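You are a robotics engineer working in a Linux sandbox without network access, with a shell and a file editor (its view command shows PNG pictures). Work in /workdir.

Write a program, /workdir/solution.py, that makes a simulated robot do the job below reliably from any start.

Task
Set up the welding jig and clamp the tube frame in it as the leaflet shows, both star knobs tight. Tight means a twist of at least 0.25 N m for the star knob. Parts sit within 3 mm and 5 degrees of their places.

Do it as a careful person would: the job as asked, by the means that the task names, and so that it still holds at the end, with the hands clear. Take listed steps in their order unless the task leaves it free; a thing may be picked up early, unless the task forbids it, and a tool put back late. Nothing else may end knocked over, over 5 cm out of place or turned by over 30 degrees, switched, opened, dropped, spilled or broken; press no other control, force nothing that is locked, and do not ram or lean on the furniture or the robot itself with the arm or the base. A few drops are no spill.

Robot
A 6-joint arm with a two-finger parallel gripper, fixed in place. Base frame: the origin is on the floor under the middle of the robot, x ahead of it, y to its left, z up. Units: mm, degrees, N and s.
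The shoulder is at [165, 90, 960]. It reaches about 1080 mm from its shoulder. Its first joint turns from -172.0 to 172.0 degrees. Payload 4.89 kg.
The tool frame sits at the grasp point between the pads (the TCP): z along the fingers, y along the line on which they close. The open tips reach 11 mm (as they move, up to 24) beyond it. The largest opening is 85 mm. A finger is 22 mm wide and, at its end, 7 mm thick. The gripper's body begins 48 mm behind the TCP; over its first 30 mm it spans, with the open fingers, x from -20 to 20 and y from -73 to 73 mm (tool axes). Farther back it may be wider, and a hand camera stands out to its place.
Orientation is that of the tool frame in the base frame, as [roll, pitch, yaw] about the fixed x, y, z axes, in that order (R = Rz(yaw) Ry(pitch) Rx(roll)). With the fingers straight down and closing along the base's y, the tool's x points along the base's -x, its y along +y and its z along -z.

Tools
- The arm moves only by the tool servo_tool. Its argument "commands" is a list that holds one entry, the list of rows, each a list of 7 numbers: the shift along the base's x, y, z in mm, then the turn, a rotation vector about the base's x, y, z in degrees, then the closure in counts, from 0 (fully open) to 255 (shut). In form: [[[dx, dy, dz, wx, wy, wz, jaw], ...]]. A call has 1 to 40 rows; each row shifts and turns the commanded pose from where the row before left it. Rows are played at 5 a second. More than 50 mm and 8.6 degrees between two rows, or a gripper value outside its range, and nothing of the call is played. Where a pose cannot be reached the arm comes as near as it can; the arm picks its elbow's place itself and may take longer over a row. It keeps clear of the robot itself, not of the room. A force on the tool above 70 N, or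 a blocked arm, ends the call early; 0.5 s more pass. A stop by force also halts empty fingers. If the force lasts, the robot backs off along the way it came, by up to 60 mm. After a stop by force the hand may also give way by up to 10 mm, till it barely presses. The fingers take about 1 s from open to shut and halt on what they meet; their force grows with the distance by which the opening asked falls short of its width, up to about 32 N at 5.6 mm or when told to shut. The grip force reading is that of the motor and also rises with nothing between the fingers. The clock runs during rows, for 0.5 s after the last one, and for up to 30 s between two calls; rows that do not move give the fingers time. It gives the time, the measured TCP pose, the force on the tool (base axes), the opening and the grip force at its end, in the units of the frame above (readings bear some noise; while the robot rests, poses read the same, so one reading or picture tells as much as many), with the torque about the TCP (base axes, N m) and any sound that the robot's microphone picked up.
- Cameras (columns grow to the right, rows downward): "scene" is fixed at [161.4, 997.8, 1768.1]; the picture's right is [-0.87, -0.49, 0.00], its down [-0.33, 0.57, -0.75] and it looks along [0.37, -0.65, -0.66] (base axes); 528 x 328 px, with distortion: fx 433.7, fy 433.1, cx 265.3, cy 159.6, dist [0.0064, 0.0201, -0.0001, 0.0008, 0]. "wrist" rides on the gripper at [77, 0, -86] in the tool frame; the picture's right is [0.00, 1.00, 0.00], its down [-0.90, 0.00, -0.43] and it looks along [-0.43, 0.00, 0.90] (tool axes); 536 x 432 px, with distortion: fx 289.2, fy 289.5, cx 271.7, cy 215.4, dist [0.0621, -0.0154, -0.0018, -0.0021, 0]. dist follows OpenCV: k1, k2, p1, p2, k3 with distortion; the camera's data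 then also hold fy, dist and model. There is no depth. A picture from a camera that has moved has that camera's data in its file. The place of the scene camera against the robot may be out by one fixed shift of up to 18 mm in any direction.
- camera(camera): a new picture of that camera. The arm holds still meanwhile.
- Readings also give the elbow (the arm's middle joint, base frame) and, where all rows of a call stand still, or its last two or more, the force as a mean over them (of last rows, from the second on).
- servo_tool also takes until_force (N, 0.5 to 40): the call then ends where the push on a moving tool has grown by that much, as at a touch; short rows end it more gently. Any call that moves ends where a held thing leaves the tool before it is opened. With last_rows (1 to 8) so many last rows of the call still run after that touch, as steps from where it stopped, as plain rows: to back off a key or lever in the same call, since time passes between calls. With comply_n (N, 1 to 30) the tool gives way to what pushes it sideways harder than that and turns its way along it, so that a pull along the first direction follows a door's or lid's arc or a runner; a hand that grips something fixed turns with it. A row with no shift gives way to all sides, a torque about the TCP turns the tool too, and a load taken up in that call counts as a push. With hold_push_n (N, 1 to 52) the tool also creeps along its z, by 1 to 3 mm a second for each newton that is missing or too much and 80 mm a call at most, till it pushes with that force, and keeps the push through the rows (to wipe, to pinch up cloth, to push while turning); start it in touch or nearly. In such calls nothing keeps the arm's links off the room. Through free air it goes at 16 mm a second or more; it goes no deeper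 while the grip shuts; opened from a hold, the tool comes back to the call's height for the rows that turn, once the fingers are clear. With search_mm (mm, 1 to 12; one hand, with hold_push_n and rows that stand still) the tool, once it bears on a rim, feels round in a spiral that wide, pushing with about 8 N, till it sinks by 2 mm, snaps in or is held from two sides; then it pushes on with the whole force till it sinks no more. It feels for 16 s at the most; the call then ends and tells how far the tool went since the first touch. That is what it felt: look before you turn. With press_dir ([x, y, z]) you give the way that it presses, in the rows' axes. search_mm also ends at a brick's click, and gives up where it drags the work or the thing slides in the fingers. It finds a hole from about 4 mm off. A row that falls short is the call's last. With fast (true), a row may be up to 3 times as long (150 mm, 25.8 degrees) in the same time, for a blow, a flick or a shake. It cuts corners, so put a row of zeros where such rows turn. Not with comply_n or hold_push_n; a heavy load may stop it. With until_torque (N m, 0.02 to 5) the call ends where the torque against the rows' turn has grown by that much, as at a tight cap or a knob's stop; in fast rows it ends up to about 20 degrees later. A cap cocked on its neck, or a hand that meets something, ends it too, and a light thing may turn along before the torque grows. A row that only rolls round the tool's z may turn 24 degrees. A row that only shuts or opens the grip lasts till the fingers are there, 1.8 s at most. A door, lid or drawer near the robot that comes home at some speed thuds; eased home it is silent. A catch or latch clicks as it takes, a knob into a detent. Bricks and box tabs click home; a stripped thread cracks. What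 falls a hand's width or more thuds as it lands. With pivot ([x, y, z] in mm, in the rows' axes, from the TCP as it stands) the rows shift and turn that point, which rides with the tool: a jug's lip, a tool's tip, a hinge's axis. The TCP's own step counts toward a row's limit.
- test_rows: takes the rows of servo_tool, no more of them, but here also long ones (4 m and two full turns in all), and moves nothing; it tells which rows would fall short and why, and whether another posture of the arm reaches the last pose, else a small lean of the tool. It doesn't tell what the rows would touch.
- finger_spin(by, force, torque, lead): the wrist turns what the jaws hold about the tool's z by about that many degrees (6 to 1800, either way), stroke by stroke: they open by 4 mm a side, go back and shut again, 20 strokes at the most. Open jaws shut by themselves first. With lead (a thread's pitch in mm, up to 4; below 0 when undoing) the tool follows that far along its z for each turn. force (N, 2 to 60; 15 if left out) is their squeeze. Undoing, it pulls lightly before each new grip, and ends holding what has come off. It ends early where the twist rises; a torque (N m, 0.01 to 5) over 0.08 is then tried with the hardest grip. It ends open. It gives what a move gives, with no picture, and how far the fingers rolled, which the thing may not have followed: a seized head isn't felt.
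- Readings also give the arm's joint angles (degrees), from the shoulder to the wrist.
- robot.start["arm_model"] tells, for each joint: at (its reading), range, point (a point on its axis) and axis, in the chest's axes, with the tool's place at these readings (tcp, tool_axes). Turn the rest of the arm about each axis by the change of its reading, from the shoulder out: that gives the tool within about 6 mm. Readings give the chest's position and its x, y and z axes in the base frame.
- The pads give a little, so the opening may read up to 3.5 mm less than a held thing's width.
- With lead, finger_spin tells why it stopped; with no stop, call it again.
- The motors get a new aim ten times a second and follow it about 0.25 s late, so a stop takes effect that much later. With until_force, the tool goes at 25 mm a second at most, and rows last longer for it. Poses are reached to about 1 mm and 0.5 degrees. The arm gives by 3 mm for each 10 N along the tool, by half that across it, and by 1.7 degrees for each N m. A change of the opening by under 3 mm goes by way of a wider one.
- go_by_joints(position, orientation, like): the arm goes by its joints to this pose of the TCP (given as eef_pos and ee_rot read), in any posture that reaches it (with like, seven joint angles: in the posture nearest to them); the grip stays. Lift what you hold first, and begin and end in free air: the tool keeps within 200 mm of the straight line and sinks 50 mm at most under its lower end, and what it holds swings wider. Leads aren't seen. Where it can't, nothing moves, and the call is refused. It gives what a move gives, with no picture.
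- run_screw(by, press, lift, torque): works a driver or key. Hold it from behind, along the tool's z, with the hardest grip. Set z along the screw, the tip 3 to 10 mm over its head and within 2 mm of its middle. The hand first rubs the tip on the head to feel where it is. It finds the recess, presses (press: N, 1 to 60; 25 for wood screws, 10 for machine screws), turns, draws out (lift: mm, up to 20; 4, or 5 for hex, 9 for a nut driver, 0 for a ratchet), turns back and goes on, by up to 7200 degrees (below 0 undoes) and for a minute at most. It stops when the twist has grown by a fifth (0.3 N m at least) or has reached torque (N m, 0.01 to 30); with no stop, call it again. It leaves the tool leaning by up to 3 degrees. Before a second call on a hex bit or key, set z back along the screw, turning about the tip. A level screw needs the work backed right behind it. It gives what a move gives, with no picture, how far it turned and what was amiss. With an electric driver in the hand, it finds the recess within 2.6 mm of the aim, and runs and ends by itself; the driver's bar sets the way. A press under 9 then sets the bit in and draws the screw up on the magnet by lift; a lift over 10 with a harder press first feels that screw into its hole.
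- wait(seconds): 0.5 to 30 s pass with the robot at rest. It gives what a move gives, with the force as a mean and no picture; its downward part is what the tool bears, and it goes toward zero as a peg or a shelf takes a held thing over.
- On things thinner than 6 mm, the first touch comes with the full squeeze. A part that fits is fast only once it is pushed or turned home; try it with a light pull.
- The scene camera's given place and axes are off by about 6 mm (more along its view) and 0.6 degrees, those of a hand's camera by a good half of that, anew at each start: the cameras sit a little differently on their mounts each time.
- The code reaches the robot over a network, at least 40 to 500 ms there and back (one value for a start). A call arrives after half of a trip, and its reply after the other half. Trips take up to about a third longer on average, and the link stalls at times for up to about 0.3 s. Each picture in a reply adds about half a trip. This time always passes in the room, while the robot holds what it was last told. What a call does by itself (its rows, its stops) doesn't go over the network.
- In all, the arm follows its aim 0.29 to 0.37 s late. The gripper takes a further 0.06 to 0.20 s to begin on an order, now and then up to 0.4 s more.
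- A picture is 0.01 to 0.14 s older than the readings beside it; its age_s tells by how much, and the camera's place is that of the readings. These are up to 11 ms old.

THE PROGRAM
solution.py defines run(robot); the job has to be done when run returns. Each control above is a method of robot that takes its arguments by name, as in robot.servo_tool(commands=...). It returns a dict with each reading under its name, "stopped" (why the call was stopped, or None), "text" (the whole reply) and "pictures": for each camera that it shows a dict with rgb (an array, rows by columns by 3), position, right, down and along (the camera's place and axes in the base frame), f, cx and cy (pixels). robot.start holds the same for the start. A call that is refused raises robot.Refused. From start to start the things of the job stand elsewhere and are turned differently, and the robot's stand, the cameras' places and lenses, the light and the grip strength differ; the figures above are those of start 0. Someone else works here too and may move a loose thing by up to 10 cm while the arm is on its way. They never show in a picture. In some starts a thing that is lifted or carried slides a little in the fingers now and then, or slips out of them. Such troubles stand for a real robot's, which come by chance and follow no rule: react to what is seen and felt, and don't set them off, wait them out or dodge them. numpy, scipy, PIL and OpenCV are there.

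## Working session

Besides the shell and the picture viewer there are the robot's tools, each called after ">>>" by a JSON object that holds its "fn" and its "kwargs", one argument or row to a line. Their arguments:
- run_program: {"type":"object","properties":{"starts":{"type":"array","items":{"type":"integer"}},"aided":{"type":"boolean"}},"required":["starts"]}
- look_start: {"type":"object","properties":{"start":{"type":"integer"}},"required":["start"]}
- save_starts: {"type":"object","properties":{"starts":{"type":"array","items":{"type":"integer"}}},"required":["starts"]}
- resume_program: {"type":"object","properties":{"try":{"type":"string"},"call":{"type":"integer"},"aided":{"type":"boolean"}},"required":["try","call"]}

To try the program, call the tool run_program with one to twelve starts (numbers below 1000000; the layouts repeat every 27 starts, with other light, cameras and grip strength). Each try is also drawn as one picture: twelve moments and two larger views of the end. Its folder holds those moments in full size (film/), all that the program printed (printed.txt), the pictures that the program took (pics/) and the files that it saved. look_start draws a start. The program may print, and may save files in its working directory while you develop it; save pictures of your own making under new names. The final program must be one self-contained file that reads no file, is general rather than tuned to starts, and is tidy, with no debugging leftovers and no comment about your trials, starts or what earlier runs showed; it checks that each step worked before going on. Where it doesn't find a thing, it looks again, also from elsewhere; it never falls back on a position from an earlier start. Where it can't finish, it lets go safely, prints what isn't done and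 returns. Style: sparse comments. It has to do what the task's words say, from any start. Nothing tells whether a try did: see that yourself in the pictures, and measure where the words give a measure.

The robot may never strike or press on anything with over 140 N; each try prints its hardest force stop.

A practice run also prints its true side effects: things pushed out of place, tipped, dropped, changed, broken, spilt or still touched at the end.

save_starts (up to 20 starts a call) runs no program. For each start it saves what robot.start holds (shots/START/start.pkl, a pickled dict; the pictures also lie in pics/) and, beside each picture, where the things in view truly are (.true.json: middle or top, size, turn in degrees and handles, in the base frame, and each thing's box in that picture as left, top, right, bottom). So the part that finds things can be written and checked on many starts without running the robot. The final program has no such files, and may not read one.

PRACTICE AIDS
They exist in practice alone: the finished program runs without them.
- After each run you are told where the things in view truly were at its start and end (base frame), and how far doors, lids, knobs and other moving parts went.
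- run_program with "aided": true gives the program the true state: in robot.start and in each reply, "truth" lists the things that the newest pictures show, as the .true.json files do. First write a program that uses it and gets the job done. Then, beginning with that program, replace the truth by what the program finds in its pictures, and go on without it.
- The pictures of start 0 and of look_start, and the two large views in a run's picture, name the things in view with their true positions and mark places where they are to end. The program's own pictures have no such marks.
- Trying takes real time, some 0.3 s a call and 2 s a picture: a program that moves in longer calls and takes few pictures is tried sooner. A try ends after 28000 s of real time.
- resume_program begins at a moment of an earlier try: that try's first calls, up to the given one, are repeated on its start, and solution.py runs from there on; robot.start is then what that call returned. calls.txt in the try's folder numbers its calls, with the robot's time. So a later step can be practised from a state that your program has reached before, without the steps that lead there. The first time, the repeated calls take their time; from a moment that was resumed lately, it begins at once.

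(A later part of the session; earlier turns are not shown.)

```bash
cd /workdir && cat src/a_base.py src/c_kinds.py src/e_bench.py src/f_match.py
```

```text
"""Sets up the welding jig as its leaflet shows and clamps the tube frame in it."""
import functools
import itertools
from dataclasses import dataclass, field

import cv2
import numpy as np
from scipy import ndimage
from scipy.optimize import least_squares
from scipy.spatial import ConvexHull, cKDTree
from scipy.spatial.transform import Rotation

UP = np.array([0.0, 0.0, 1.0])
TOOL_DOWN = np.diag([-1.0, 1.0, -1.0])
CAMERA_AT = np.array([76.8, 0.0, -86.3])
CAMERA_LEAN = 25.5

# The jig's frame: origin in the middle of the plate's top, x from row A to row E, y from column 7 to column 1.
PITCH = 50.0
HOLE_RADIUS = 8.0
PLATE_HALF = np.array([125.0, 175.0])
PLATE_HEIGHT = 32.0
ROWS = "ABCDE"
STUDS = ("C3", "C5")
THREAD_PITCH = 1.5
WORK_AREA = ((-196.0, 400.0), (-680.0, 680.0))
HOLES = [r + str(c) for r in ROWS for c in range(1, 8) if r + str(c) not in STUDS]


class Trouble(Exception):
    """A step could not be done."""


class Missing(Trouble):
    """A part is nowhere on the bench."""


def unit(v):
    v = np.asarray(v, float)
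    return v / np.maximum(np.linalg.norm(v, axis=-1, keepdims=True), 1e-9)


def cross(a, b):
    return np.array([a[1] * b[2] - a[2] * b[1], a[2] * b[0] - a[0] * b[2], a[0] * b[1] - a[1] * b[0]])


def turn(axis, degrees):
    return Rotation.from_rotvec(unit(axis) * np.radians(degrees)).as_matrix()


def turn_between(a, b):
    """Rotation vector in degrees that takes orientation a to b."""
    return Rotation.from_matrix(b @ a.T).as_rotvec(degrees=True)


def heading(v):
    return np.degrees(np.arctan2(v[1], v[0]))


def wrap(degrees, period=360.0):
    return (degrees + period / 2) % period - period / 2


def level(degrees):
    return np.array([np.cos(np.radians(degrees)), np.sin(np.radians(degrees)), 0.0])


def tool_axes(yaw, lean=0.0):
    """Fingers down, camera facing along yaw; a positive lean swings the fingers that way."""
    return turn(UP, yaw) @ turn([0, 1, 0], -lean) @ TOOL_DOWN


def ring(radius, z=0.0, n=24):
    a = np.arange(n) * 2 * np.pi / n
    return np.c_[radius * np.cos(a), radius * np.sin(a), np.full(n, float(z))]


def box(xs, ys, zs):
    return np.array(list(itertools.product(xs, ys, zs)), float)


def hole_at(name):
    return np.array([(ROWS.index(name[0]) - 2) * PITCH, (4 - int(name[1])) * PITCH, 0.0])


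@dataclass
class Pose:
    p: np.ndarray
    R: np.ndarray = field(default_factory=lambda: np.eye(3))

    def __call__(self, points):
        return np.asarray(points, float) @ self.R.T + self.p

    def __matmul__(self, other):
        return Pose(self(other.p), self.R @ other.R)

    def inverse(self):
        return Pose(-self.R.T @ self.p, self.R.T)

    def moved(self, shift):
        return Pose(self.p + shift, self.R)


CAMERA = Pose(CAMERA_AT, turn([0, 1, 0], -CAMERA_LEAN) @ turn(UP, 90))


def tip_reach(opening):
    """How far the finger tips reach beyond the TCP at this opening."""
    return min(np.sqrt(57.0 ** 2 - (opening / 2 - 5.0) ** 2) - 32.0, 24.0)


def hand_blocks(opening):
    """Convex blocks, in the tool frame, that together cover the fingers and the gripper's body."""
    w, tip = opening / 2, tip_reach(opening)
    blocks = []
    for s in (-1, 1):
        pad = box((-11, 11), (s * w, s * (w + 7)), (tip,))
        root = box((-11, 11), (s * w, s * (w + 14)), (tip - 38,))
        joint = box((-14, 14), (s * (w - 1), s * (w + 31)), (tip - 44, tip - 56))
        knuckle = box((-20, 20), (s * 6, s * 73), (-70, -85))
        blocks += [np.vstack([pad, root]), np.vstack([root, joint]), np.vstack([joint, knuckle])]
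    return blocks + [box((-20, 20), (-32, 32), (-48, -85))]


class View:
    """One picture of the wrist camera, with its pose corrected by the calibrated mount error."""

    def __init__(self, picture, mount, opening):
        self.rgb = np.asarray(picture["rgb"], np.float32)
        self.size = np.array(self.rgb.shape[1::-1])
        self.focal = np.array([picture["f"], picture.get("fy", picture["f"])], float)
        self.centre = np.array([picture["cx"], picture["cy"]], float)
        self.dist = np.array(picture.get("dist", np.zeros(5)), float)
        axes = np.array([picture["right"], picture["down"], picture["along"]], float).T
        self.given = Pose(np.array(picture["position"], float), Rotation.from_matrix(axes).as_matrix())
        self.remount(mount)
        self.tool = self.given @ CAMERA.inverse()
        self.clear = 1 - cv2.dilate(self.draw([self.tool(b) for b in hand_blocks(opening)]), np.ones((7, 7)))

    def remount(self, mount):
        self.pose = self.given @ Pose(mount[:3], Rotation.from_rotvec(mount[3:], degrees=True).as_matrix())

    def project(self, points):
        q = (np.asarray(points, float) - self.pose.p) @ self.pose.R
        xy = q[..., :2] / np.maximum(q[..., 2:], 1.0)
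        x, y = xy[..., 0], xy[..., 1]
        r2 = np.minimum(x * x + y * y, 2.0)
        k1, k2, p1, p2, k3 = self.dist
        gain = 1 + r2 * (k1 + r2 * (k2 + r2 * k3))
        xc, yc = np.clip(x, -1.5, 1.5), np.clip(y, -1.5, 1.5)
        u = x * gain + 2 * p1 * xc * yc + p2 * (r2 + 2 * xc * xc)
        v = y * gain + p1 * (r2 + 2 * yc * yc) + 2 * p2 * xc * yc
        return np.clip(np.stack([u, v], -1) * self.focal + self.centre, -4000, 4000)

    def rays(self, pixels):
        matrix = np.array([[self.focal[0], 0, self.centre[0]], [0, self.focal[1], self.centre[1]], [0, 0, 1]])
        xy = cv2.undistortPoints(np.array(pixels, float).reshape(-1, 1, 2), matrix, self.dist)[:, 0]
        return unit(np.c_[xy, np.ones(len(xy))] @ self.pose.R.T)

    def on_level(self, pixels, z):
        d = self.rays(pixels)
        return self.pose.p + d * ((z - self.pose.p[2]) / np.minimum(d[:, 2], -1e-3))[:, None]

    def sample(self, image, pixels):
        uv = np.asarray(pixels, np.float32)
        grid = uv if uv.ndim == 3 else uv.reshape(-1, 1, 2)
        out = cv2.remap(image, grid[..., 0], grid[..., 1], cv2.INTER_LINEAR, borderMode=cv2.BORDER_CONSTANT)
        return out.reshape(uv.shape[:-1] + image.shape[2:])

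    def sees(self, pixels):
        return self.sample(self.clear.astype(np.float32), pixels) > 0.99

    def frames(self, points):
        """Which of the points fall within the picture."""
        pixels = self.project(points)
        ahead = (points - self.pose.p) @ self.pose.R[:, 2] > 20
        return ahead & np.all((pixels > 0) & (pixels < self.size), -1)

    def slopes(self):
        """The colour gradients along the rows and the columns, against the local brightness."""
        smooth = cv2.GaussianBlur(self.rgb, (0, 0), 1.0)
        scale = 8 * (0.05 * cv2.blur(self.rgb.mean(2), (7, 7))[..., None] + 1.5)
        return [cv2.Sobel(smooth, cv2.CV_32F, *order) / scale for order in ((1, 0), (0, 1))]

    def sight(self):
        """The direction of each pixel's ray."""
        coarse = np.mgrid[0:self.size[1] + 8:8, 0:self.size[0] + 8:8][::-1].transpose(1, 2, 0)
        rays = self.rays(coarse).reshape(coarse.shape[:2] + (3,)).astype(np.float32)
        return self.sample(rays, np.mgrid[0:self.size[1], 0:self.size[0]][::-1].transpose(1, 2, 0) / 8)

    def cover(self, things):
        """Mask of the pixels whose rays meet one of these large things."""
        rays = self.sight[::2, ::2]
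        ends = self.pose.p + 3000 * rays.reshape(-1, 3)
        hit = np.any([thing.hides(self.pose.p, ends) for thing in things], 0).reshape(rays.shape[:2])
        return cv2.resize(hit.astype(np.uint8), tuple(map(int, self.size)), interpolation=cv2.INTER_NEAREST)

    def draw(self, blocks):
        """Mask of the pixels that these convex blocks cover."""
        mask = np.zeros(self.rgb.shape[:2], np.uint8)
        for block in blocks:
            hull = cv2.convexHull(np.round(self.project(block) * 16).astype(np.int32))
            cv2.fillConvexPoly(mask, hull, 1, shift=4)
        return mask

    def edges(self, pixels, normals, reach, image=None, steepest=np.inf):
        """Offset along each normal to the strongest colour step within reach, and that step's strength.

        With steepest at 0, only steps from light to dark count.
        """
        steps = np.arange(-reach - 1.0, reach + 1.01, 0.25)
        lines = pixels[:, None] + normals[:, None] * steps[None, :, None]
        values = self.sample(self.rgb if image is None else image, lines)
        slope = ndimage.gaussian_filter1d(values.reshape(len(pixels), len(steps), -1), 2.5, axis=1, order=1)
        strength = 4 * np.linalg.norm(np.minimum(slope, steepest), axis=2)
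        best = 4 + np.argmax((strength * np.exp(-0.25 * (steps / reach) ** 2))[:, 4:-4], axis=1)
        i = np.arange(len(pixels))
        before, at, after = strength[i, best - 1], strength[i, best], strength[i, best + 1]
        bend = before - 2 * at + after
        offset = steps[best] + 0.25 * np.clip(0.5 * (before - after) / np.minimum(bend, -1e-6), -1, 1)
        good = (best > 4) & (best < len(steps) - 5) & self.sees(lines[:, 0]) & self.sees(lines[:, -1])
        return offset, np.where(good, at, 0.0)


def outward_normals(outline):
    """Unit normals of a closed pixel outline that runs round a convex or star-shaped figure."""
    tangent = np.roll(outline, -1, -2) - np.roll(outline, 1, -2)
    normals = unit(np.stack([tangent[..., 1], -tangent[..., 0]], -1))
    outward = np.sum(normals * (outline - outline.mean(-2, keepdims=True)), (-1, -2), keepdims=True)
    return normals * np.sign(outward)


def lathe(*profile):
    """Convex block turned from (radius, height) pairs."""
    return np.vstack([ring(radius, z) for radius, z in profile])


def border(corners, z, spacing=3.0):
    """Points along the closed polygon with these corners."""
    corners = np.c_[corners, np.full(len(corners), z)]
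    return np.vstack([np.linspace(a, b, int(np.linalg.norm(b - a) / spacing) + 2)[1:-1]
                      for a, b in zip(corners, np.roll(corners, -1, 0))])


def skin(blocks, spacing):
    """Points spread over the surface of these convex blocks."""
    points = []
    for block in blocks:
        for a, b, c in block[ConvexHull(block).simplices]:
            n = int(max(np.linalg.norm(b - a), np.linalg.norm(c - a), np.linalg.norm(c - b)) / spacing * 1.5) + 1
            i, j = np.nonzero(np.add.outer(np.arange(n + 1), np.arange(n + 1)) <= n)
            points.append(a + np.outer(i / n, b - a) + np.outer(j / n, c - a))
    points = np.vstack(points)
    return points[np.unique(np.round(points / spacing), axis=0, return_index=True)[1]]


class Kind:
    """A rigid shape made of convex blocks. Its origin is in the middle of its underside, as it is mounted."""

    def __init__(self, name, colour, blocks, period=0.0, tips=(), rims=(), spacing=3.0):
        self.name, self.colour, self.blocks = name, colour, blocks
        self.period, self.rims = period, rims
        self.cloud = skin(blocks, spacing)
        self.corners = np.vstack(blocks)
        self.low, self.high = self.corners.min(0), self.corners.max(0)
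        self.height, self.long = self.high[2], self.high[0] > 50
        self.middle, self.radius = (self.low + self.high) / 2, np.linalg.norm(self.high - self.low) / 2
        shrink = np.maximum(1 - 9 / (self.high - self.low), 0.5)
        self.core = self.middle + (np.random.default_rng(0).permutation(self.cloud)[:80] - self.middle) * shrink
        self.bounds = [block.min(0) for block in blocks], [block.max(0) for block in blocks]
        self.planes = [np.unique(ConvexHull(block).equations.round(6), axis=0) for block in blocks]
        self.rests = [np.eye(3)] + [turn(axis, degrees) for axis, degrees in tips]


def tube(name, length):
    """A mitred square tube along x, with its long face toward +y."""
    ends = [box((-half, half), (y,), (0, 25)) for half, y in ((length / 2, 12.5), (length / 2 - 25, -12.5))]
    top = border([(length / 2, 12.5), (-length / 2, 12.5), (25 - length / 2, -12.5), (length / 2 - 25, -12.5)], 25)
    return Kind(name, "steel", [np.vstack(ends)], 360.0, [(X, 90), (X, -90)], [top])


def star_blocks():
    lobe = np.vstack([lathe((5.0, 13), (5.0, 26)) + [15, 0, 0], box((6,), (-10, 10), (13, 26))])
    return [lathe((11, 0), (11, 13)), lathe((16, 13), (16, 26))] + [lobe @ turn(UP, 60 * i).T for i in range(6)]


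X, Y = np.eye(3)[:2]
SHANK = 20.0
STOP = Kind("stop pin", "brass", [lathe((6.5, 0), (7.75, 2), (7.75, 20)), lathe((12.4, 20), (12.4, 49.5), (10.2, 52))],
            tips=[(Y, 90), (Y, 180)], rims=[ring(10.2, 52, 36)])
LOCATOR = Kind("locating pin", "steel", [lathe((6.5, 0), (7.8, 2), (7.8, 20)), lathe((11, 20), (11, 24)),
                                         lathe((5.7, 24), (5.7, 64), (4.2, 66))],
               tips=[(Y, 97)], rims=[ring(4.2, 66), ring(11, 24, 36)])
BARREL = Kind("hinge barrel", "rust", [lathe((11.5, 0), (11.5, 22))], tips=[(Y, 90)],
              rims=[ring(6.25, 22, 36), ring(11.5, 22, 36)])
WASHER = Kind("washer", "steel", [lathe((12, 0), (12, 10))], tips=[(Y, 90)], rims=[ring(5.6, 10, 36), ring(12, 10, 36)])
KNOB = Kind("star knob", "knob", star_blocks(), 60.0, [(X, 90), (X, 62), (X, 180)], rims=[ring(9, 26.5, 48)])
CLAMP = Kind("bridge clamp", "red", [box((-85, 85), (-12.5, 12.5), (0, 12))], 180.0, [(X, 90)],
             [ring(5.6, 12, 48), border([(85, 12.5), (-85, 12.5), (-85, -12.5), (85, -12.5)], 12)])
LONG_TUBE, SHORT_TUBE = tube("long tube", 274.0), tube("short tube", 174.0)
TUBES = (LONG_TUBE, SHORT_TUBE)
ONE_WAY_UP = (STOP, LOCATOR, KNOB)


def places(names, z):
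    return [Pose(hole_at(name) + z * UP) for name in names]


# The leaflet's steps in their order, with each part's place in the jig's frame.
PLACES = {
    STOP: places(("E2", "E6", "D1", "B7", "A2", "A6"), -SHANK),
    LONG_TUBE: [Pose(75 * level(yaw), turn(UP, yaw - 90)) for yaw in (0, 180)],
    SHORT_TUBE: [Pose(125 * level(yaw), turn(UP, yaw - 90)) for yaw in (90, 270)],
    LOCATOR: places(("C2", "C6"), -SHANK),
    BARREL: places(("C2", "C6"), 4),
    CLAMP: places(STUDS, 25),
    WASHER: places(STUDS, 37),
    KNOB: places(STUDS, 47),
}
KINDS = tuple(PLACES)
# How far above its place each kind first meets what takes it.
ENTRY = {STOP: 20, LOCATOR: 22, BARREL: 42, CLAMP: 30, WASHER: 18, KNOB: 8, LONG_TUBE: 32, SHORT_TUBE: 32}

PLATE = Kind("plate", None, [box((-125, 125), (-175, 175), (-PLATE_HEIGHT, 0)),
                             box((-20, 20), (-200, 200), (-PLATE_HEIGHT, -PLATE_HEIGHT + 10))], spacing=5.0)
BENCH_TOP = Kind("bench top", None, [box(*WORK_AREA, (-PLATE_HEIGHT - 1, -PLATE_HEIGHT))], spacing=100.0)
STUD = Kind("stud", None, [lathe((5, 0), (5, 55))])
RACK = Kind("rack", "blue", [box((-47, 47), (-98, 98), (0, 22))], 180.0, spacing=4.0)
SHEET = box((-3, 3), (-215, 215), (0, 305)) @ turn(Y, 31).T
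LEAFLET = Kind("leaflet", None, [SHEET, box((0, 200), (-215, 215), (0, 4))], spacing=10.0)


@dataclass(eq=False)
class Thing:
    kind: Kind
    pose: Pose
    quality: float = 0.0
    askew: bool = False

    @property
    def centre(self):
        return self.pose(self.kind.middle)

    @property
    def top(self):
        return self.pose(self.kind.corners)[:, 2].max()

    @property
    def bottom(self):
        return self.pose(self.kind.corners)[:, 2].min()

    @property
    def upright(self):
        return self.pose.R[2, 2] > 0.98

    def blocks(self):
        return [self.pose(block) for block in self.kind.blocks]

    def cloud(self):
        return self.pose(self.kind.cloud)

    def covers(self, point, margin=0.0):
        """Whether the point lies over this thing's footprint."""
        local = self.pose.inverse()(point)
        return np.all((local > self.kind.low - margin)[:2] & (local < self.kind.high + margin)[:2])

    def gap(self, points, most=10.0):
        """About the least distance from these points to the thing, counted up to most."""
        x, y, z = self.pose.R.T @ (points - self.pose.p).T
        for planes, low, high in zip(self.kind.planes, *self.kind.bounds):
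            near = np.flatnonzero((z > low[2] - most) & (z < high[2] + most) & (y > low[1] - most) & (y < high[1] + most)
                                  & (x > low[0] - most) & (x < high[0] + most))
            if len(near):
                most = min(most, (planes[:, :3] @ [x[near], y[near], z[near]] + planes[:, 3:]).max(0).min())
        return most

    def hides(self, eye, points):
        """Which of the points lie behind this thing, seen from eye."""
        back = self.pose.inverse()
        eye, points = back(eye), back(points)
        hidden = np.zeros(len(points), bool)
        for planes in self.kind.planes:
            gap = planes[:, :3] @ eye + planes[:, 3] + 0.3
            rate = (points - eye) @ planes[:, :3].T
            meet = -gap / np.where(np.abs(rate) < 1e-9, 1e-9, rate)
            hidden |= np.where(rate < 0, meet, 0).max(1) < np.minimum(np.where(rate >= 0, meet, 1).min(1), 1)
        return hidden

    def rims(self, view):
        """Points on the edges of the top face, their pixels and the outward normals there."""
        points = [self.pose(rim) for rim in self.kind.rims]
        pixels = [view.project(rim) for rim in points]
        return np.vstack(points), np.vstack(pixels), np.vstack([outward_normals(rim) for rim in pixels])

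    def contours(self, view):
        """The silhouette, and the edges of the top face or of its twin underneath if that faces the camera."""
        facing = unit(view.pose.p - self.centre) @ self.pose.R[:, 2]
        if facing < -0.2 and self.kind not in ONE_WAY_UP:
            return Thing(self.kind, self.pose @ Pose(self.kind.height * UP, turn(Y, 180))).contours(view)
        if facing < 0.2:
            return self.outline(view)
        return tuple(np.vstack(pair) for pair in zip(self.outline(view), self.rims(view)))

    def outline(self, view, spacing=2.5):
        """Points on the thing's silhouette in this view, their pixels and the outward normals there."""
        hulls, points, normals, owner = [], [], [], []
        for block in self.blocks():
            pixels = view.project(block)
            order = cv2.convexHull(pixels.astype(np.float32), returnPoints=False)[:, 0]
            corners, flat = block[order], pixels[order]
            sides = np.roll(flat, -1, 0) - flat
            outward = unit(np.c_[sides[:, 1], -sides[:, 0]])
            run = np.r_[0, np.cumsum(np.linalg.norm(sides, axis=1) + 1e-9)]
            at = np.linspace(0, run[-1], int(np.clip(run[-1] / spacing, 12, 160)), endpoint=False)
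            side = np.searchsorted(run, at, "right") - 1
            share = (at - run[side]) / (run[side + 1] - run[side])
            points.append(corners[side] + share[:, None] * (np.roll(corners, -1, 0) - corners)[side])
            normals.append(outward[side])
            owner.append(np.full(len(at), len(hulls)))
            hulls.append((outward, np.sum(outward * flat, 1)))
        points, normals, owner = np.vstack(points), np.vstack(normals), np.concatenate(owner)
        pixels = view.project(points)
        keep = np.ones(len(points), bool)
        for i, (outward, offsets) in enumerate(hulls):
            keep &= (owner == i) | (((pixels + normals) @ outward.T - offsets).max(1) > 0)
        return points[keep], pixels[keep], normals[keep]

class Bench:
    """What is known of the work place: the fixed things, the loose parts and the parts already mounted."""

    def __init__(self, jig, wood):
        self.jig, self.wood = jig, wood
        self.table = jig.p[2] - PLATE_HEIGHT
        self.top, self.plate = Thing(BENCH_TOP, jig), Thing(PLATE, jig)
        self.studs = [Thing(STUD, jig @ Pose(hole_at(name))) for name in STUDS]
        self.solids = [self.plate]
        self.rack = self.leaflet = None
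        self.loose, self.mounted, self.unknown = [], [], []

    def markings(self, view):
        """Masks of the pixels that look at the plate's holes and at its labels."""
        back = self.jig.inverse()
        eye, rays = back(view.pose.p), view.sight @ back.R.T
        x, y = (eye[i] - eye[2] * rays[..., i] / np.minimum(rays[..., 2], -1e-3) for i in (0, 1))
        off_row, off_column = np.abs(wrap(x, PITCH)), np.abs(wrap(y, PITCH))
        labels = (x < 14 - PLATE_HALF[0]) & (off_column < 7) | (y > PLATE_HALF[1] - 14) & (off_row < 7)
        return np.hypot(off_row, off_column) < HOLE_RADIUS + 3, labels

    def evidence(self, view):
        """For each colour, a map from -1 (surely not such a part) to 1, with 0 where the picture can't tell."""
        maps = colour_evidence(view, self.wood)
        colour = cv2.GaussianBlur(view.rgb, (0, 0), 0.8) + 4.0
        shade, warmth = np.log(colour.mean(2)), np.log(colour[..., 0] / colour[..., 2])
        plate = view.cover([self.plate])
        on_plate = cv2.dilate(plate, np.ones((3, 3))) > 0
        if on_plate.any():
            holes, labels = self.markings(view)
            parts = view.draw([block for thing in self.mounted if thing.kind.long for block in thing.blocks()])
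            bare = (plate * view.clear > parts) & ~holes & (maps["steel"] > 0)
            warmer = warmth - np.median(warmth[bare] if bare.any() else warmth)
            brighter = (stand_out(shade, bare) - 0.25) / 0.15
            steel = np.maximum.reduce([brighter * ~labels, (warmer - 0.035) / 0.02 * ~holes, -0.5 * ~holes])
            knob = np.maximum(np.minimum((warmer - 0.07) / 0.04, maps["knob"]), -0.5) * ~holes
            maps["rust"][on_plate] = -np.maximum.reduce([maps[name] for name in ("steel", "red", "brass", "blue")])[on_plate]
            maps["steel"][on_plate] = np.minimum(maps["steel"], steel)[on_plate]
            maps["knob"][on_plate] = np.maximum(maps["red"], knob)[on_plate]
            maps["brass"] += cv2.erode(plate, np.ones((5, 5)))
        rack = view.cover([self.rack]) if self.rack else np.zeros(0)
        if rack.any():
            edged = cv2.dilate(rack, np.ones((5, 5))) > 0
            maps["rust"][edged] = -1
            maps["steel"][edged] = np.minimum(maps["steel"], np.maximum((shade - np.median(shade[edged]) - 0.33) / 0.15, -0.5))[edged]
            maps["brass"] += 2 * cv2.erode(rack, np.ones((5, 5)))
        unclear = (view.cover([self.top]) == 0) | (view.sight[..., 2] > -0.5)
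        for name in ("steel", "knob", "blue", "rust"):
            maps[name][unclear] = 0
        unknown = view.draw([stud.blocks()[0] for stud in self.studs if view.frames(stud.cloud()).any()])
        unknown = cv2.dilate(unknown | view.cover([self.leaflet]), np.ones((7, 7))) | (1 - view.clear)
        return {name: np.clip(values, -1, 1) * (1 - unknown) for name, values in maps.items()}

    def floors(self, view, pixel, supports=()):
        """Heights on which a thing seen at this pixel may rest, the bench top first."""
        tops = [thing.top for thing in self.solids + list(supports) if thing.covers(view.on_level([pixel], thing.top + 10)[0], 15)]
        return [self.table] + [top for i, top in enumerate(tops) if all(abs(top - other) > 2 for other in tops[:i])]

    def bears(self, thing, floor):
        """Whether something can hold this thing up at that level."""
        if all(floor != level for level in [self.table] + [solid.top for solid in self.solids]):
            return True
        for solid in self.solids:
            if solid.covers(thing.centre, 0 if floor > self.table else -26):
                return floor == solid.top
        return floor == self.table and self.top.covers(thing.centre)

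    def observe(self, views, focus=None, thorough=True):
        """Brings the list of loose parts up to date with these pictures; returns the parts that are new."""
        finder = Finder(self, views, self.mounted)
        distance = lambda thing: min(np.linalg.norm(thing.centre - view.pose.p) for view in views)
        for thing in sorted(self.loose, key=distance):
            if distance(thing) > 360 and thing is not focus or finder.confirm(thing, 0.6 if thing is focus else 0.4):
                finder.explain(thing)
            else:
                self.loose.remove(thing)
        found = finder.find(KINDS, [kind for kind in KINDS for _ in range(self.lacks(kind) * thorough)])
        for thing in sorted(found, key=lambda thing: -thing.quality):
            if self.lacks(thing.kind) or thing.quality > 0.85 and distance(thing) < 360:
                self.loose.append(thing)
        return [thing for thing in found if thing in self.loose]

    def lacks(self, kind):
        """How many parts of this kind are not accounted for."""
        return max(len(PLACES[kind]) - sum(thing.kind is kind for thing in self.loose + self.mounted), 0)

    def on_jig(self, thing):
        return thing.bottom > self.table + 8 and self.plate.covers(thing.centre, 30)

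    def things(self):
        return self.solids + self.studs + [self.leaflet] + self.mounted + self.loose + self.unknown

    def find_leaflet(self, view):
        """Places the leaflet by its lower edge and sides, where bright paper meets the bench top."""
        steel = np.clip(colour_evidence(view, self.wood)["steel"], -1, 1)
        shade = view.rgb.mean(2)
        paper = np.where(shade > 0.9 * np.median(shade[(steel < 0) & (view.clear > 0)]), steel, np.minimum(steel, 0))
        paper = cv2.GaussianBlur(paper * view.clear, (0, 0), 1.0)
        slope = turn(Y, 31) @ UP
        foot = np.outer(np.linspace(-205, 205, 24), Y)
        inner = np.vstack([foot + 6 * slope] + [np.outer(np.linspace(10, 70, 6), slope) + s * 209 * Y for s in (-1, 1)])
        outer = np.vstack([foot - 6 * X] + [np.outer(np.linspace(10, 70, 6), slope) + s * 223 * Y for s in (-1, 1)])
        best, places = None, box(np.arange(140, 400, 4.0), np.arange(-240, 240, 6.0), (-PLATE_HEIGHT,))
        for yaw in np.arange(-35, 35.1, 1.5):
            score = sum(sign * view.sample(paper, view.project(self.jig(places[:, None] + points @ turn(UP, yaw).T))).mean(1)
                        for sign, points in ((0.5, inner), (-0.5, outer)))
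            if best is None or score.max() > best.quality:
                best = Thing(LEAFLET, self.jig @ Pose(places[np.argmax(score)], turn(UP, yaw)), score.max())
        return best


def match(thing, view, freedoms, ranges, contour, bonus=0.0):
    """Moves the thing to the best fit among these amounts of each freedom; returns the score of that fit.

    It stays near where it is unless another pose scores better by the bonus. A tube's top is lighter than what
    borders it, which tells its end from its neighbour's across the mitre.
    """
    steepest = 0.0 if thing.kind in TUBES else np.inf
    amounts = np.array([np.zeros(len(ranges))] + list(itertools.product(*ranges)))
    scores = edge_scores(view, thing, amounts @ freedoms, contour, steepest)
    fits = []
    for i in np.r_[0, np.argsort(-scores)[:5]]:
        trial = Thing(thing.kind, twisted(thing.pose, thing.centre, amounts[i] @ freedoms))
        align(trial, [view], freedoms, functools.partial(sharp_edges, steepest=steepest), (2.5, 2.0), 0.5, contour)
        trial.quality = edge_scores(view, trial, np.zeros((1, 6)), contour, steepest)[0]
        fits.append((trial.quality + bonus * (i == 0), trial))
    best = max(fits, key=lambda fit: fit[0])[1]
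    thing.pose, thing.quality = best.pose, best.quality
    return best.quality


def seat_in_fingers(held, view, slides):
    """The load's pose in the tool's frame, as this picture shows it. With slides, it may have moved between the pads."""
    x, y, z = view.tool.R.T
    freedoms = np.array([np.r_[x, 0, 0, 0], np.r_[z, 0, 0, 0], np.r_[0, 0, 0, y]])
    ranges = np.arange(-10, 10.1, 1.0), np.arange(-3, 20, 1.5), np.arange(-24, 25, 4.0)
    unmoved, moved = (Thing(held.kind, view.tool @ held.pose) for _ in range(2))
    contour = Thing.rims if held.kind is KNOB else Thing.contours
    score = match(unmoved, view, freedoms[:1], [np.arange(-1.5, 1.6, 0.5)], contour)
    slid = slides and match(moved, view, freedoms, ranges, contour) > max(score + 0.07, 0.7)
    return view.tool.inverse() @ (moved if slid else unmoved).pose


def seat_on_jig(thing, view):
    """Fits a mounted part in the ways in which it can be off its place; returns the score of that fit."""
    along, across, rise, swing = np.r_[thing.pose.R[:, 0], 0, 0, 0], np.r_[thing.pose.R[:, 1], 0, 0, 0], *np.eye(6)[[2, 5]]
    if thing.kind in TUBES:
        freedoms, ranges = [along, across, swing], [np.arange(-20, 21, 2.0), np.arange(-5, 5.1, 1.0), np.arange(-4, 4.1, 1.0)]
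    elif thing.kind is CLAMP:
        freedoms, ranges = [rise, swing], [np.arange(-2, 20, 1.0), np.arange(-30, 30.1, 1.0)]
    else:
        freedoms, ranges = [rise], [np.arange(-2, ENTRY[thing.kind], 0.7)]
    return match(thing, view, np.array(freedoms), ranges, Thing.rims, 0.03)
```

```bash
cd /workdir && cat src/m_arm.py src/n_plan.py
```

```text
class Arm:
    """Moves the tool, keeps track of its pose and takes pictures."""

    ROLL_LIMIT = 168.0

    def __init__(self, robot):
        self.robot = robot
        self.mount = np.zeros(6)
        self.bias = np.zeros(3)
        self.jaw = 0.0
        self.note(robot.start)
        self.aim = self.pose
        model = robot.start["arm_model"]
        base, shoulder, _, elbow, wrist1, wrist2, wrist3 = np.array(model["point"], float)
        side, along = np.array(model["axis"][1], float), np.array(model["tool_axes"][2], float)
        span = lambda v: np.linalg.norm(v - side * (v @ side))
        self.base = base + robot.start["chest position"]
        self.links = span(elbow - shoulder), span(wrist1 - elbow)
        self.side_offset = (wrist2 - base) @ side
        self.hand_length = (model["tcp"] - wrist2) @ along
        self.wrist_length = np.linalg.norm(wrist3 - wrist2 - along * ((wrist3 - wrist2) @ along))

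    def note(self, reply):
        self.reply = reply
        self.pose = Pose(np.array(reply["eef_pos"], float) + self.bias,
                         Rotation.from_euler("xyz", reply["ee_rot"], degrees=True).as_matrix())
        self.opening = float(reply["opening"])
        return reply

    def call(self, control, **arguments):
        try:
            return getattr(self.robot, control)(**arguments)
        except self.robot.Refused as refusal:
            raise Trouble(f"the robot refused a call: {refusal}") from refusal

    def wait(self, seconds):
        self.note(self.call("wait", seconds=seconds))

    def rebase(self, shift):
        """Makes the pose readings agree with the camera's."""
        self.bias = self.bias + shift
        self.pose, self.aim = self.pose.moved(shift), self.aim.moved(shift)

    def wrist(self, p, along):
        """For a tool at p pointing along: the fifth joint's axis, the wrist's place from the shoulder, the side axis."""
        centre = p - self.hand_length * along - self.base
        radius = max(np.hypot(*centre[:2]), self.side_offset + 1)
        side = level(heading(centre) - np.degrees(np.arcsin(self.side_offset / radius)) + 90)
        axis = unit(cross(along, side))
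        return axis, centre - self.wrist_length * axis - self.side_offset * side, side

    def joints(self, pose):
        """The middles of the two wrist joints that hang beside the hand at this pose."""
        _, wrist, side = self.wrist(pose.p, pose.R[:, 2])
        return self.base + wrist + np.outer((0, self.side_offset), side)

    def roll(self, pose):
        """The last joint's angle at this pose."""
        axis = self.wrist(pose.p, pose.R[:, 2])[0]
        return np.degrees(np.arctan2(axis @ pose.R[:, 1], -axis @ pose.R[:, 0]))

    def stretch(self, pose):
        """The share of its full length to which the arm is stretched at this pose."""
        return np.linalg.norm(self.wrist(pose.p, pose.R[:, 2])[1]) / sum(self.links)

    def reaches(self, pose, limit=0.99):
        _, wrist, side = self.wrist(pose.p, pose.R[:, 2])
        outward = cross(side, UP) @ wrist
        return (self.stretch(pose) < limit and outward > 220 and abs(side @ pose.R[:, 2]) < 0.85
                and abs(self.roll(pose)) < self.ROLL_LIMIT)

    def path(self, start, goal, step=45.0, swing=8.0):
        """Poses from start to goal: straight in space, with the last joint turning evenly within its range."""
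        rolls = self.roll(start), self.roll(goal)

        def at(t):
            p = start.p + t * (goal.p - start.p)
            along = unit((1 - t) * start.R[:, 2] + t * goal.R[:, 2])
            x = turn(along, rolls[0] + t * (rolls[1] - rolls[0])) @ -self.wrist(p, along)[0]
            return Pose(p, np.c_[x, cross(along, x), along])

        probes = [at(t) for t in np.linspace(0, 1, 9)]
        angle = 8 * max(np.linalg.norm(turn_between(a.R, b.R)) for a, b in zip(probes, probes[1:]))
        count = int(max(np.linalg.norm(goal.p - start.p) / step, angle / swing)) + 1
        return [at((i + 1) / count) for i in range(count)]

    def play(self, poses, rest=0, **options):
        """Runs through these poses; returns why the arm stopped early, or None."""
        poses = list(poses) + [poses[-1]] * rest
        for first in range(0, len(poses), 40):
            chunk = poses[first:first + 40]
            rows = [np.r_[b.p - a.p, turn_between(a.R, b.R), self.jaw].tolist()
                    for a, b in zip([self.aim] + chunk, chunk)]
            reply = self.note(self.call("servo_tool", commands=[rows], **options))
            if not reply["stopped"] and not options and np.linalg.norm(self.pose.p - chunk[-1].p) > 3:
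                self.wait(1.0)
            if reply["stopped"] or np.linalg.norm(self.pose.p - chunk[-1].p) > 6:
                self.aim = self.pose
                return reply["stopped"] or "fell short"
            half_turn = Rotation.from_rotvec(turn_between(chunk[-1].R, self.pose.R) / 2, degrees=True)
            self.aim = Pose((chunk[-1].p + self.pose.p) / 2, half_turn.as_matrix() @ chunk[-1].R)
        return None

    def route(self, goals, step=45.0):
        poses = [self.aim]
        for goal in goals:
            poses += self.path(poses[-1], goal, step)
        return poses[1:]

    def move(self, *goals, step=45.0, **options):
        return self.play(self.route(goals, step), **options)

    def go(self, *goals, step=45.0):
        """A move through free air, which has to arrive."""
        why = self.move(*goals, step=step)
        if why == "fell short":
            why = self.move(goals[-1], step=step)
        if why:
            raise Trouble(f"the arm stopped on its way: {why}")

    def settle(self, goal, within=0.3):
        """Corrects the small error that a move leaves."""
        for _ in range(4):
            error = goal.p - self.pose.p
            if np.hypot(*error[:2]) < within and abs(error[2]) < 2 and np.linalg.norm(turn_between(goal.R, self.pose.R)) < 0.3:
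                break
            self.aim = self.pose
            self.move(goal, rest=1)
        self.aim = self.pose

    def set_opening(self, width):
        self.jaw = float(np.clip((85.2 - width) / 0.337, 0, 255))

    def fingers(self, width):
        """Opens or shuts the fingers with the arm at rest."""
        self.set_opening(width)
        self.note(self.call("servo_tool", commands=[[[0.0] * 6 + [self.jaw]] * 2]))

    def spin(self, degrees, **options):
        """Turns what the fingers hold along a thread; returns why that ended early, or None."""
        self.note(self.call("finger_spin", by=degrees, lead=float(np.sign(degrees)) * THREAD_PITCH, **options))
        self.aim = self.pose
        return self.reply["stopped"]

    def look(self):
        picture = self.call("camera", camera="wrist")["pictures"]["wrist"]
        return View(picture, self.mount, self.opening)

    def facing(self, point):
        return heading(np.asarray(point) - self.base)


def camera_pose(target, distance, yaw, pitch):
    """Tool pose that puts target a little above the picture's middle, seen at pitch degrees from straight down."""
    axes = tool_axes(yaw, pitch + 10 - CAMERA_LEAN)
    sight = level(yaw) * np.sin(np.radians(pitch)) - UP * np.cos(np.radians(pitch))
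    return Pose(target - distance * sight - axes @ CAMERA_AT, axes)


# For each kind: the width between the pads, the height of the gripped spot, and how far the tips pass that spot.
HOLDS = {STOP: (24.8, 38, 12), LOCATOR: (11.4, 56.5, 9.5), BARREL: (23, 15, 7), WASHER: (24, 6, 4.5), KNOB: (37, 20, 9),
         CLAMP: (25, 7, 5.5), LONG_TUBE: (25, 14, 10), SHORT_TUBE: (25, 14, 10)}
HAND_BACK = [box((20, 105), (-30, 30), (-140, -68)), lathe((46, -78), (46, -190)), lathe((75, -190), (75, -310))]
WRIST_ROOM = (90, 65)


@dataclass
class Grip:
    """A way to hold a part: the tool's pose in the part's frame, the part's axis that is pinched, and a cost."""
    tool: Pose
    across: np.ndarray
    width: float
    cost: float


def side_grips(kind, rough, shift, flip):
    """Grips on the part's sides, as it is mounted."""
    width, height, depth = HOLDS[kind]
    height, tip = 44 if kind is LOCATOR and rough else height, tip_reach(width)
    tips = box((-11, 11), (-width / 2 - 7, width / 2 + 7), (tip,))
    contact = box(shift + np.arange(-10, 11, 4) if kind.long else (0,), (0,), np.arange(kind.height, 2 * height - kind.height, -0.5))
    widest = (60 if kind.long else 180) if rough else 0 if kind is KNOB else 30
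    for lean, side in itertools.product(np.arange(-widest, widest + 1, 7.5), (0, -8, 8, -16, 16) if kind.long and rough else (0,)):
        axes = tool_axes(flip, lean) @ turn(X, side)
        deepest = Pose(np.array([shift, 0, height]) - axes[:, 2] * (tip - depth), axes)
        least = max(deepest(tips)[:, 2].min() - 0.9, -9) / axes[2, 2] if abs(lean) < 63 else 0
        for less in max(least, 0) + np.arange(0, depth + 3 * (abs(lean) > 117), 2.5):
            tool = deepest.moved(-less * axes[:, 2])
            x, _, z = tool.inverse()(contact).T
            overlap = np.sum((np.abs(x) < 9.5) & (z < tip - 2)) / 2
            if overlap >= 3.5:
                yield Grip(tool, Y, width, abs(shift) / (12 if kind.long else 8) + less / 3 + abs(side) / 2 + 3 / overlap)


def end_grips(kind, shift, flip):
    """Grips on the top and the underside of a part that lies on its side."""
    for lean, past, roll in itertools.product(np.arange(-45, 46, 15) if kind.long else (0,),
                                              (7, 3, -1, -4) if kind.height < 30 else (7, 3), (90, -90)):
        axes = turn(X, roll) @ tool_axes(flip, lean)
        tool = Pose(kind.middle + shift * X - axes[:, 2] * (tip_reach(kind.height) - past), axes)
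        yield Grip(tool, UP, kind.height, 3 + kind.height / 15 + abs(shift) / 12 - past / 5)


def hub_grip():
    """A grip on the hub of a knob that lies upside down."""
    axes = tool_axes(0, 180)
    return Grip(Pose((10 - tip_reach(22)) * UP, axes), Y, 22, 4.0)


@functools.cache
def grips(kind, rough):
    """Ways to hold this kind. Rough ones only serve to bring it nearer or to stand it up."""
    shifts = np.arange(-1, 1.1, 1 / 3) * kind.high[0] * (0.7 if rough else 0.2) if kind.long else (0, -4, 4, -7, 7)
    ways = [hub_grip()] if rough and kind is KNOB else []
    for shift, flip in itertools.product(shifts, (0, 180) if kind.period == 360 else (0,)):
        ways += itertools.chain(side_grips(kind, rough, shift, flip), end_grips(kind, shift, flip) if rough else ())
    return ways


def tilts(ways, poses):
    """For each grip and each pose of the part, the fingers' angle from straight down; 180 where a pad would be under it."""
    ups = np.array([pose.R[2] for pose in poses]).T
    slant = np.abs([grip.across for grip in ways] @ ups)
    angles = np.degrees(np.arccos(np.clip([-grip.tool.R[:, 2] for grip in ways] @ ups, -1, 1)))
    return np.where(slant < slant.min(1, keepdims=True) + 0.1, angles, 180.0)


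@functools.cache
def symmetries(kind, step=15):
    """Motions of the part that leave its shape in place."""
    spins = [turn(UP, yaw) for yaw in np.arange(0, 360, kind.period or step)]
    flips = [np.eye(3)] if kind in ONE_WAY_UP else [np.eye(3), turn(Y, 180)]
    return [Pose(kind.middle - flip @ spin @ kind.middle, flip @ spin) for flip in flips for spin in spins]


@functools.cache
def hand(opening):
    return Kind("hand", None, hand_blocks(opening) + HAND_BACK, spacing=100.0)


@dataclass
class Plan:
    """Where the tool takes a part and where it leaves it."""
    grip: Grip
    pick: Pose
    put: Pose
    open_to_pick: float
    open_to_leave: float
    cost: float


class Planner:
    """Chooses grips and ways that keep the hand clear of everything else."""

    def __init__(self, arm, bench):
        self.arm, self.bench = arm, bench
        self.failed = []
        side = [box(np.arange(-300, 561, 30), (y,), np.arange(0, 300, 30)) for y in (-730, 730)]
        self.walls = bench.jig(np.vstack(side + [box((560,), np.arange(-720, 721, 30), np.arange(0, 500, 30))]))
        self.tall = np.vstack([bench.leaflet.cloud(), self.walls])

    def obstacles(self, near, without=None):
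        points = np.vstack([thing.cloud() for thing in self.bench.things() if thing is not without] + [self.walls])
        offset = points - near
        reach = np.where(offset[:, 2] < -40, 0, 150 + 1.5 * np.maximum(offset[:, 2], 0))
        return points[np.hypot(offset[:, 0], offset[:, 1]) < reach]

    def standoff(self, tool, back=75.0):
        """The pose from which the tool comes in along its fingers."""
        return tool.moved(-back * tool.R[:, 2])

    def wrist_clear(self, tool):
        """Whether the forearm's end and the wrist keep off the bench and all that is on it."""
        bench, joints = self.bench, self.arm.joints(tool)
        things = bench.things() + [bench.top] if joints[0, 2] < bench.table + 200 else [bench.leaflet]
        return all(thing.gap(joint[None], room) >= room for joint, room in zip(joints, WRIST_ROOM) for thing in things)

    def clearance(self, tool, held, most):
        """How far hand and load keep from the leaflet and the walls, counted up to most."""
        load = [Thing(held.kind, tool @ held.pose)] if held else []
        return min(thing.gap(self.tall, most) for thing in [Thing(hand(85), tool)] + load)

    def roomy(self, tool):
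        return self.clearance(tool, None, 40) >= 40 and self.wrist_clear(tool)

    def covered(self, thing):
        """Whether a tube or a clamp keeps this thing from being lifted."""
        return any(Thing(thing.kind, thing.pose.moved(rise * UP)).gap(other.cloud()) < -3
                   for other in self.bench.mounted + self.bench.loose if other.kind.long and other is not thing
                   for rise in (10, 20, 30))

    def stance(self, tool, width, points, play):
        """(cost, opening) of the hand at this pose, or None. play lists how much wider the fingers may open."""
        shut = Thing(hand(width), tool)
        if shut.bottom < self.bench.table + 0.6 or not self.arm.reaches(tool) or not self.arm.reaches(self.standoff(tool)):
            return None
        tight = shut.gap(points)
        if tight < 0.8 or any(np.linalg.norm(tool.p - bad.p) < 3 and np.abs(tool.R - bad.R).max() < 0.2 for bad in self.failed):
            return None
        if not self.wrist_clear(tool) or not self.wrist_clear(self.standoff(tool)):
            return None
        options = []
        for i, wider in enumerate(play):
            opened = Thing(hand(width + wider), tool)
            room = min(tight, opened.gap(points))
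            if room > 0.8 and opened.bottom > self.bench.table + 0.3:
                options.append((i + max(5 - room, 0) ** 2 / 3 + max(10 - room, 0) / 10, width + wider))
            if options and room > tight - 1:
                break
        if not options:
            return None
        cost, opening = min(options)
        return cost + max(self.arm.stretch(tool) - 0.96, 0) * 70, opening

    def best_stance(self, grip, poses, angles, points, play):
        """(cost, opening, tool pose) of the best way to have this grip on the part in one of these poses, or None."""
        tools = [(pose @ grip.tool, angle) for pose, angle in zip(poses, angles) if angle < 63]
        options = [(angle / 15 + (self.arm.roll(tool) / 130) ** 2, tool) for tool, angle in tools]
        best = None
        for cost, tool in sorted(options, key=lambda option: option[0]):
            if best and best[0] < cost + 0.3:
                break
            stance = self.stance(tool, grip.width, points, play)
            if stance and (best is None or cost + stance[0] < best[0]):
                best = cost + stance[0], stance[1], tool
        return best

    def plan(self, thing, goal, rough=False, limit=np.inf, ignore=None):
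        """The best way to bring this thing to the goal pose in one grip, or None."""
        kind, ways = thing.kind, grips(thing.kind, rough)
        spins = symmetries(STOP if kind is KNOB else kind)
        starts = [thing.pose @ s for s in (spins if rough else symmetries(kind))]
        ends = [goal @ s for s in spins]
        here, there = self.obstacles(thing.centre, ignore or thing), self.obstacles(goal.p, ignore or thing)
        first, last = tilts(ways, starts), tilts(ways, ends)
        least = [grip.cost for grip in ways] + (first.min(1) + last.min(1)) / 15
        least[np.maximum(first.min(1), last.min(1)) > 63] = np.inf
        best = None
        for i in np.argsort(least, kind="stable"):
            if least[i] >= (best.cost - 1.0 if best else limit):
                break
            pick = self.best_stance(ways[i], starts, first[i], here, (14, 10, 7))
            put = pick and self.best_stance(ways[i], ends, last[i], there, (8, 5))
            if put and (best is None or ways[i].cost + pick[0] + put[0] < best.cost):
                best = Plan(ways[i], pick[2], put[2], pick[1], put[1], ways[i].cost + pick[0] + put[0])
        return best

    def correction(self, thing, goal):
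        """A plan for the small move from where the thing is to this pose, or None."""
        plan = self.plan(thing, thing.pose)
        if plan:
            plan.put = goal @ thing.pose.inverse() @ plan.pick
        return plan

    def free_places(self, thing, rest, count):
        """Poses of the thing on the bench top in this rest, within easy reach and away from all else."""
        bench, kind = self.bench, thing.kind
        others = cKDTree(np.vstack([other.cloud()[:, :2] for other in bench.things() if other is not thing]))
        spots = bench.jig(box(np.arange(-130, 151, 20), np.arange(-560, 561, 20), (-PLATE_HEIGHT,)))
        spots = spots[[not any(solid.covers(spot) for solid in bench.solids) for spot in spots]]
        away = np.linalg.norm((spots - self.arm.base)[:, :2], axis=1)
        detour = np.linalg.norm(spots - thing.centre, axis=1)
        options = []
        for yaw in np.arange(0, 360, 30) if kind.long or abs(rest[2, 2]) < 0.9 else (0,):
            axes = turn(UP, yaw) @ rest
            points = spots[:, None] + (kind.core[:30] - kind.middle) @ axes.T
            on_bench = bench.jig.inverse()(points)[..., :2]
            to_edge = np.minimum(on_bench - BENCH_TOP.low[:2], BENCH_TOP.high[:2] - on_bench).min((1, 2))
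            room = np.minimum(others.query(points[..., :2], distance_upper_bound=200)[0].min(1), to_edge / 2)
            score = np.where(room > 25, np.minimum(room, 70) - np.abs(away - 630) / 6 - detour / 40, -np.inf)
            for _ in range(count):
                i = np.argmax(score)
                origin = spots[i] - axes @ kind.middle * [1, 1, 0] - UP * (kind.corners @ axes[2]).min()
                options += [(score[i], Pose(origin, axes))] * int(score[i] > -np.inf)
                score[np.linalg.norm(spots - spots[i], axis=1) < 90] = -np.inf
        return [pose for _, pose in sorted(options, key=lambda option: -option[0])]

    def cheapest(self, thing, places, limit=16):
        """Which of these places the thing is most easily brought to, or None."""
        best = None
        for place in places:
            plan = self.plan(thing, place, True, limit - 1)
            if plan and (best is None or plan.cost < limit):
                best, limit = place, min(plan.cost, limit)
        return best

    def stopover(self, thing, goal=None):
        """Where to put a thing so that it gets a step nearer to standing upright within reach of the goal, or None."""
        if self.covered(thing):
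            return None
        kind, table = thing.kind, self.bench.table
        usable = lambda place, end, rough, limit: self.plan(Thing(kind, place), end, rough, limit, ignore=thing)
        stood_up = lambda place: Pose(np.r_[Thing(kind, place).centre[:2], table])
        upright = (place for place in self.free_places(thing, kind.rests[0], 4)[:12]
                   if not (goal and thing.upright) or usable(place, goal, False, 6))
        tipping = (place for angle in (32, -32) if kind.height < 26 and not thing.upright
                   for place in self.free_places(thing, turn(X, angle), 1))
        lying = (place for place in self.free_places(thing, kind.rests[1], 2)
                 if not (kind.long or thing.upright) and usable(place, stood_up(place), True, 14))
        aside = self.free_places(thing, thing.pose.R, 1)[::3] if self.bench.on_jig(thing) else ()
        return next(filter(None, (self.cheapest(thing, places) for places in (upright, tipping, lying, aside))), None)

    def dragging(self, thing):
        """(tool pose, shift) with which the finger tips draw the thing to where it has the most room, or None."""
        around = self.obstacles(thing.centre, thing)
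        points, facing = around[around[:, 2] > thing.bottom + 3], self.arm.facing(thing.centre)
        room = lambda shift: Thing(thing.kind, thing.pose.moved(shift)).gap(points, 25)
        least, shares = min(room(np.zeros(3)), 0) - 0.5, (0.2, 0.4, 0.7, 1)
        shifts = [far * level(yaw) for yaw in range(0, 360, 15) for far in (12, 22, 35)]
        shifts = [shift for shift in shifts
                  if self.bench.top.covers(thing.centre + shift, -15) and all(room(share * shift) > least for share in shares)]
        axes = [tool_axes(facing + swing, lean) for lean in (0, 15, 30) for swing in (0, 90, -90, 45, -45)]
        tools = [Pose(np.r_[thing.centre[:2], thing.top] - tip_reach(0) * R[:, 2], R) for R in axes]
        tools = [tool for tool in tools if self.stance(tool, 0, around, (0,))]
        for shift in sorted(shifts, key=lambda shift: shift @ level(facing) / 35 - room(shift)):
            for tool in tools:
                if all(Thing(hand(0), tool.moved(share * shift - 2 * UP)).gap(around) > 1 for share in shares):
                    return tool, shift
        return None

    def parking(self, held, width):
        """A plan that leaves the load, as it is held now, on a free part of the bench top; or None."""
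        grip = Grip(held.pose.inverse(), held.pose.R[1], width, 0.0)
        thing = Thing(held.kind, self.arm.pose @ held.pose)
        for rest in held.kind.rests:
            for place in self.free_places(thing, rest, 3):
                ends = [place @ s for s in symmetries(held.kind)]
                put = self.best_stance(grip, ends, tilts([grip], ends)[0], self.obstacles(place.p), (8, 5))
                if put:
                    return Plan(grip, self.arm.pose, put[2], width, put[1], put[0])
        return None

    def raised(self, tool, held):
        """This pose lifted till hand and load pass over the parts, and drawn in where that is out of reach."""
        points = np.vstack([hand(30).corners] + (held.blocks() if held else []))
        tallest = max(thing.top for thing in self.bench.things() if thing is not self.bench.leaflet)
        lowest = min(tool(points)[:, 2].min(), self.arm.joints(tool)[0, 2] + 10 - WRIST_ROOM[0])
        tool = tool.moved(UP * max(tallest + 18 - lowest, 0))
        for _ in range(12):
            if not self.arm.reaches(tool):
                tool = tool.moved(-10 * level(self.arm.facing(tool.p)))
        return tool

    def way(self, goal, held=None):
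        """Poses that lead to goal over the parts and past the leaflet. held is the load in the tool's frame."""
        start, end = self.raised(self.arm.aim, held), self.raised(goal, held)
        detours = [[]]
        for pull in (60, 130, 200):
            back = -pull * self.bench.jig.R[:, 0]
            first, last = start.moved(back), end.moved(back)
            detours += [[first], [last], [first, last]]

        def room(goals):
            poses = self.arm.route(goals)
            if not all(self.arm.reaches(pose, 0.998) for pose in poses):
                return -1.0
            return min(self.clearance(pose, held, 25) for pose in poses)

        options = [[start] + detour + [end, goal] for detour in detours]
        enough = min(room([start]), 25.0) - 1
        return next((goals for goals in options if room(goals) > enough), None) or max(options, key=room)
```

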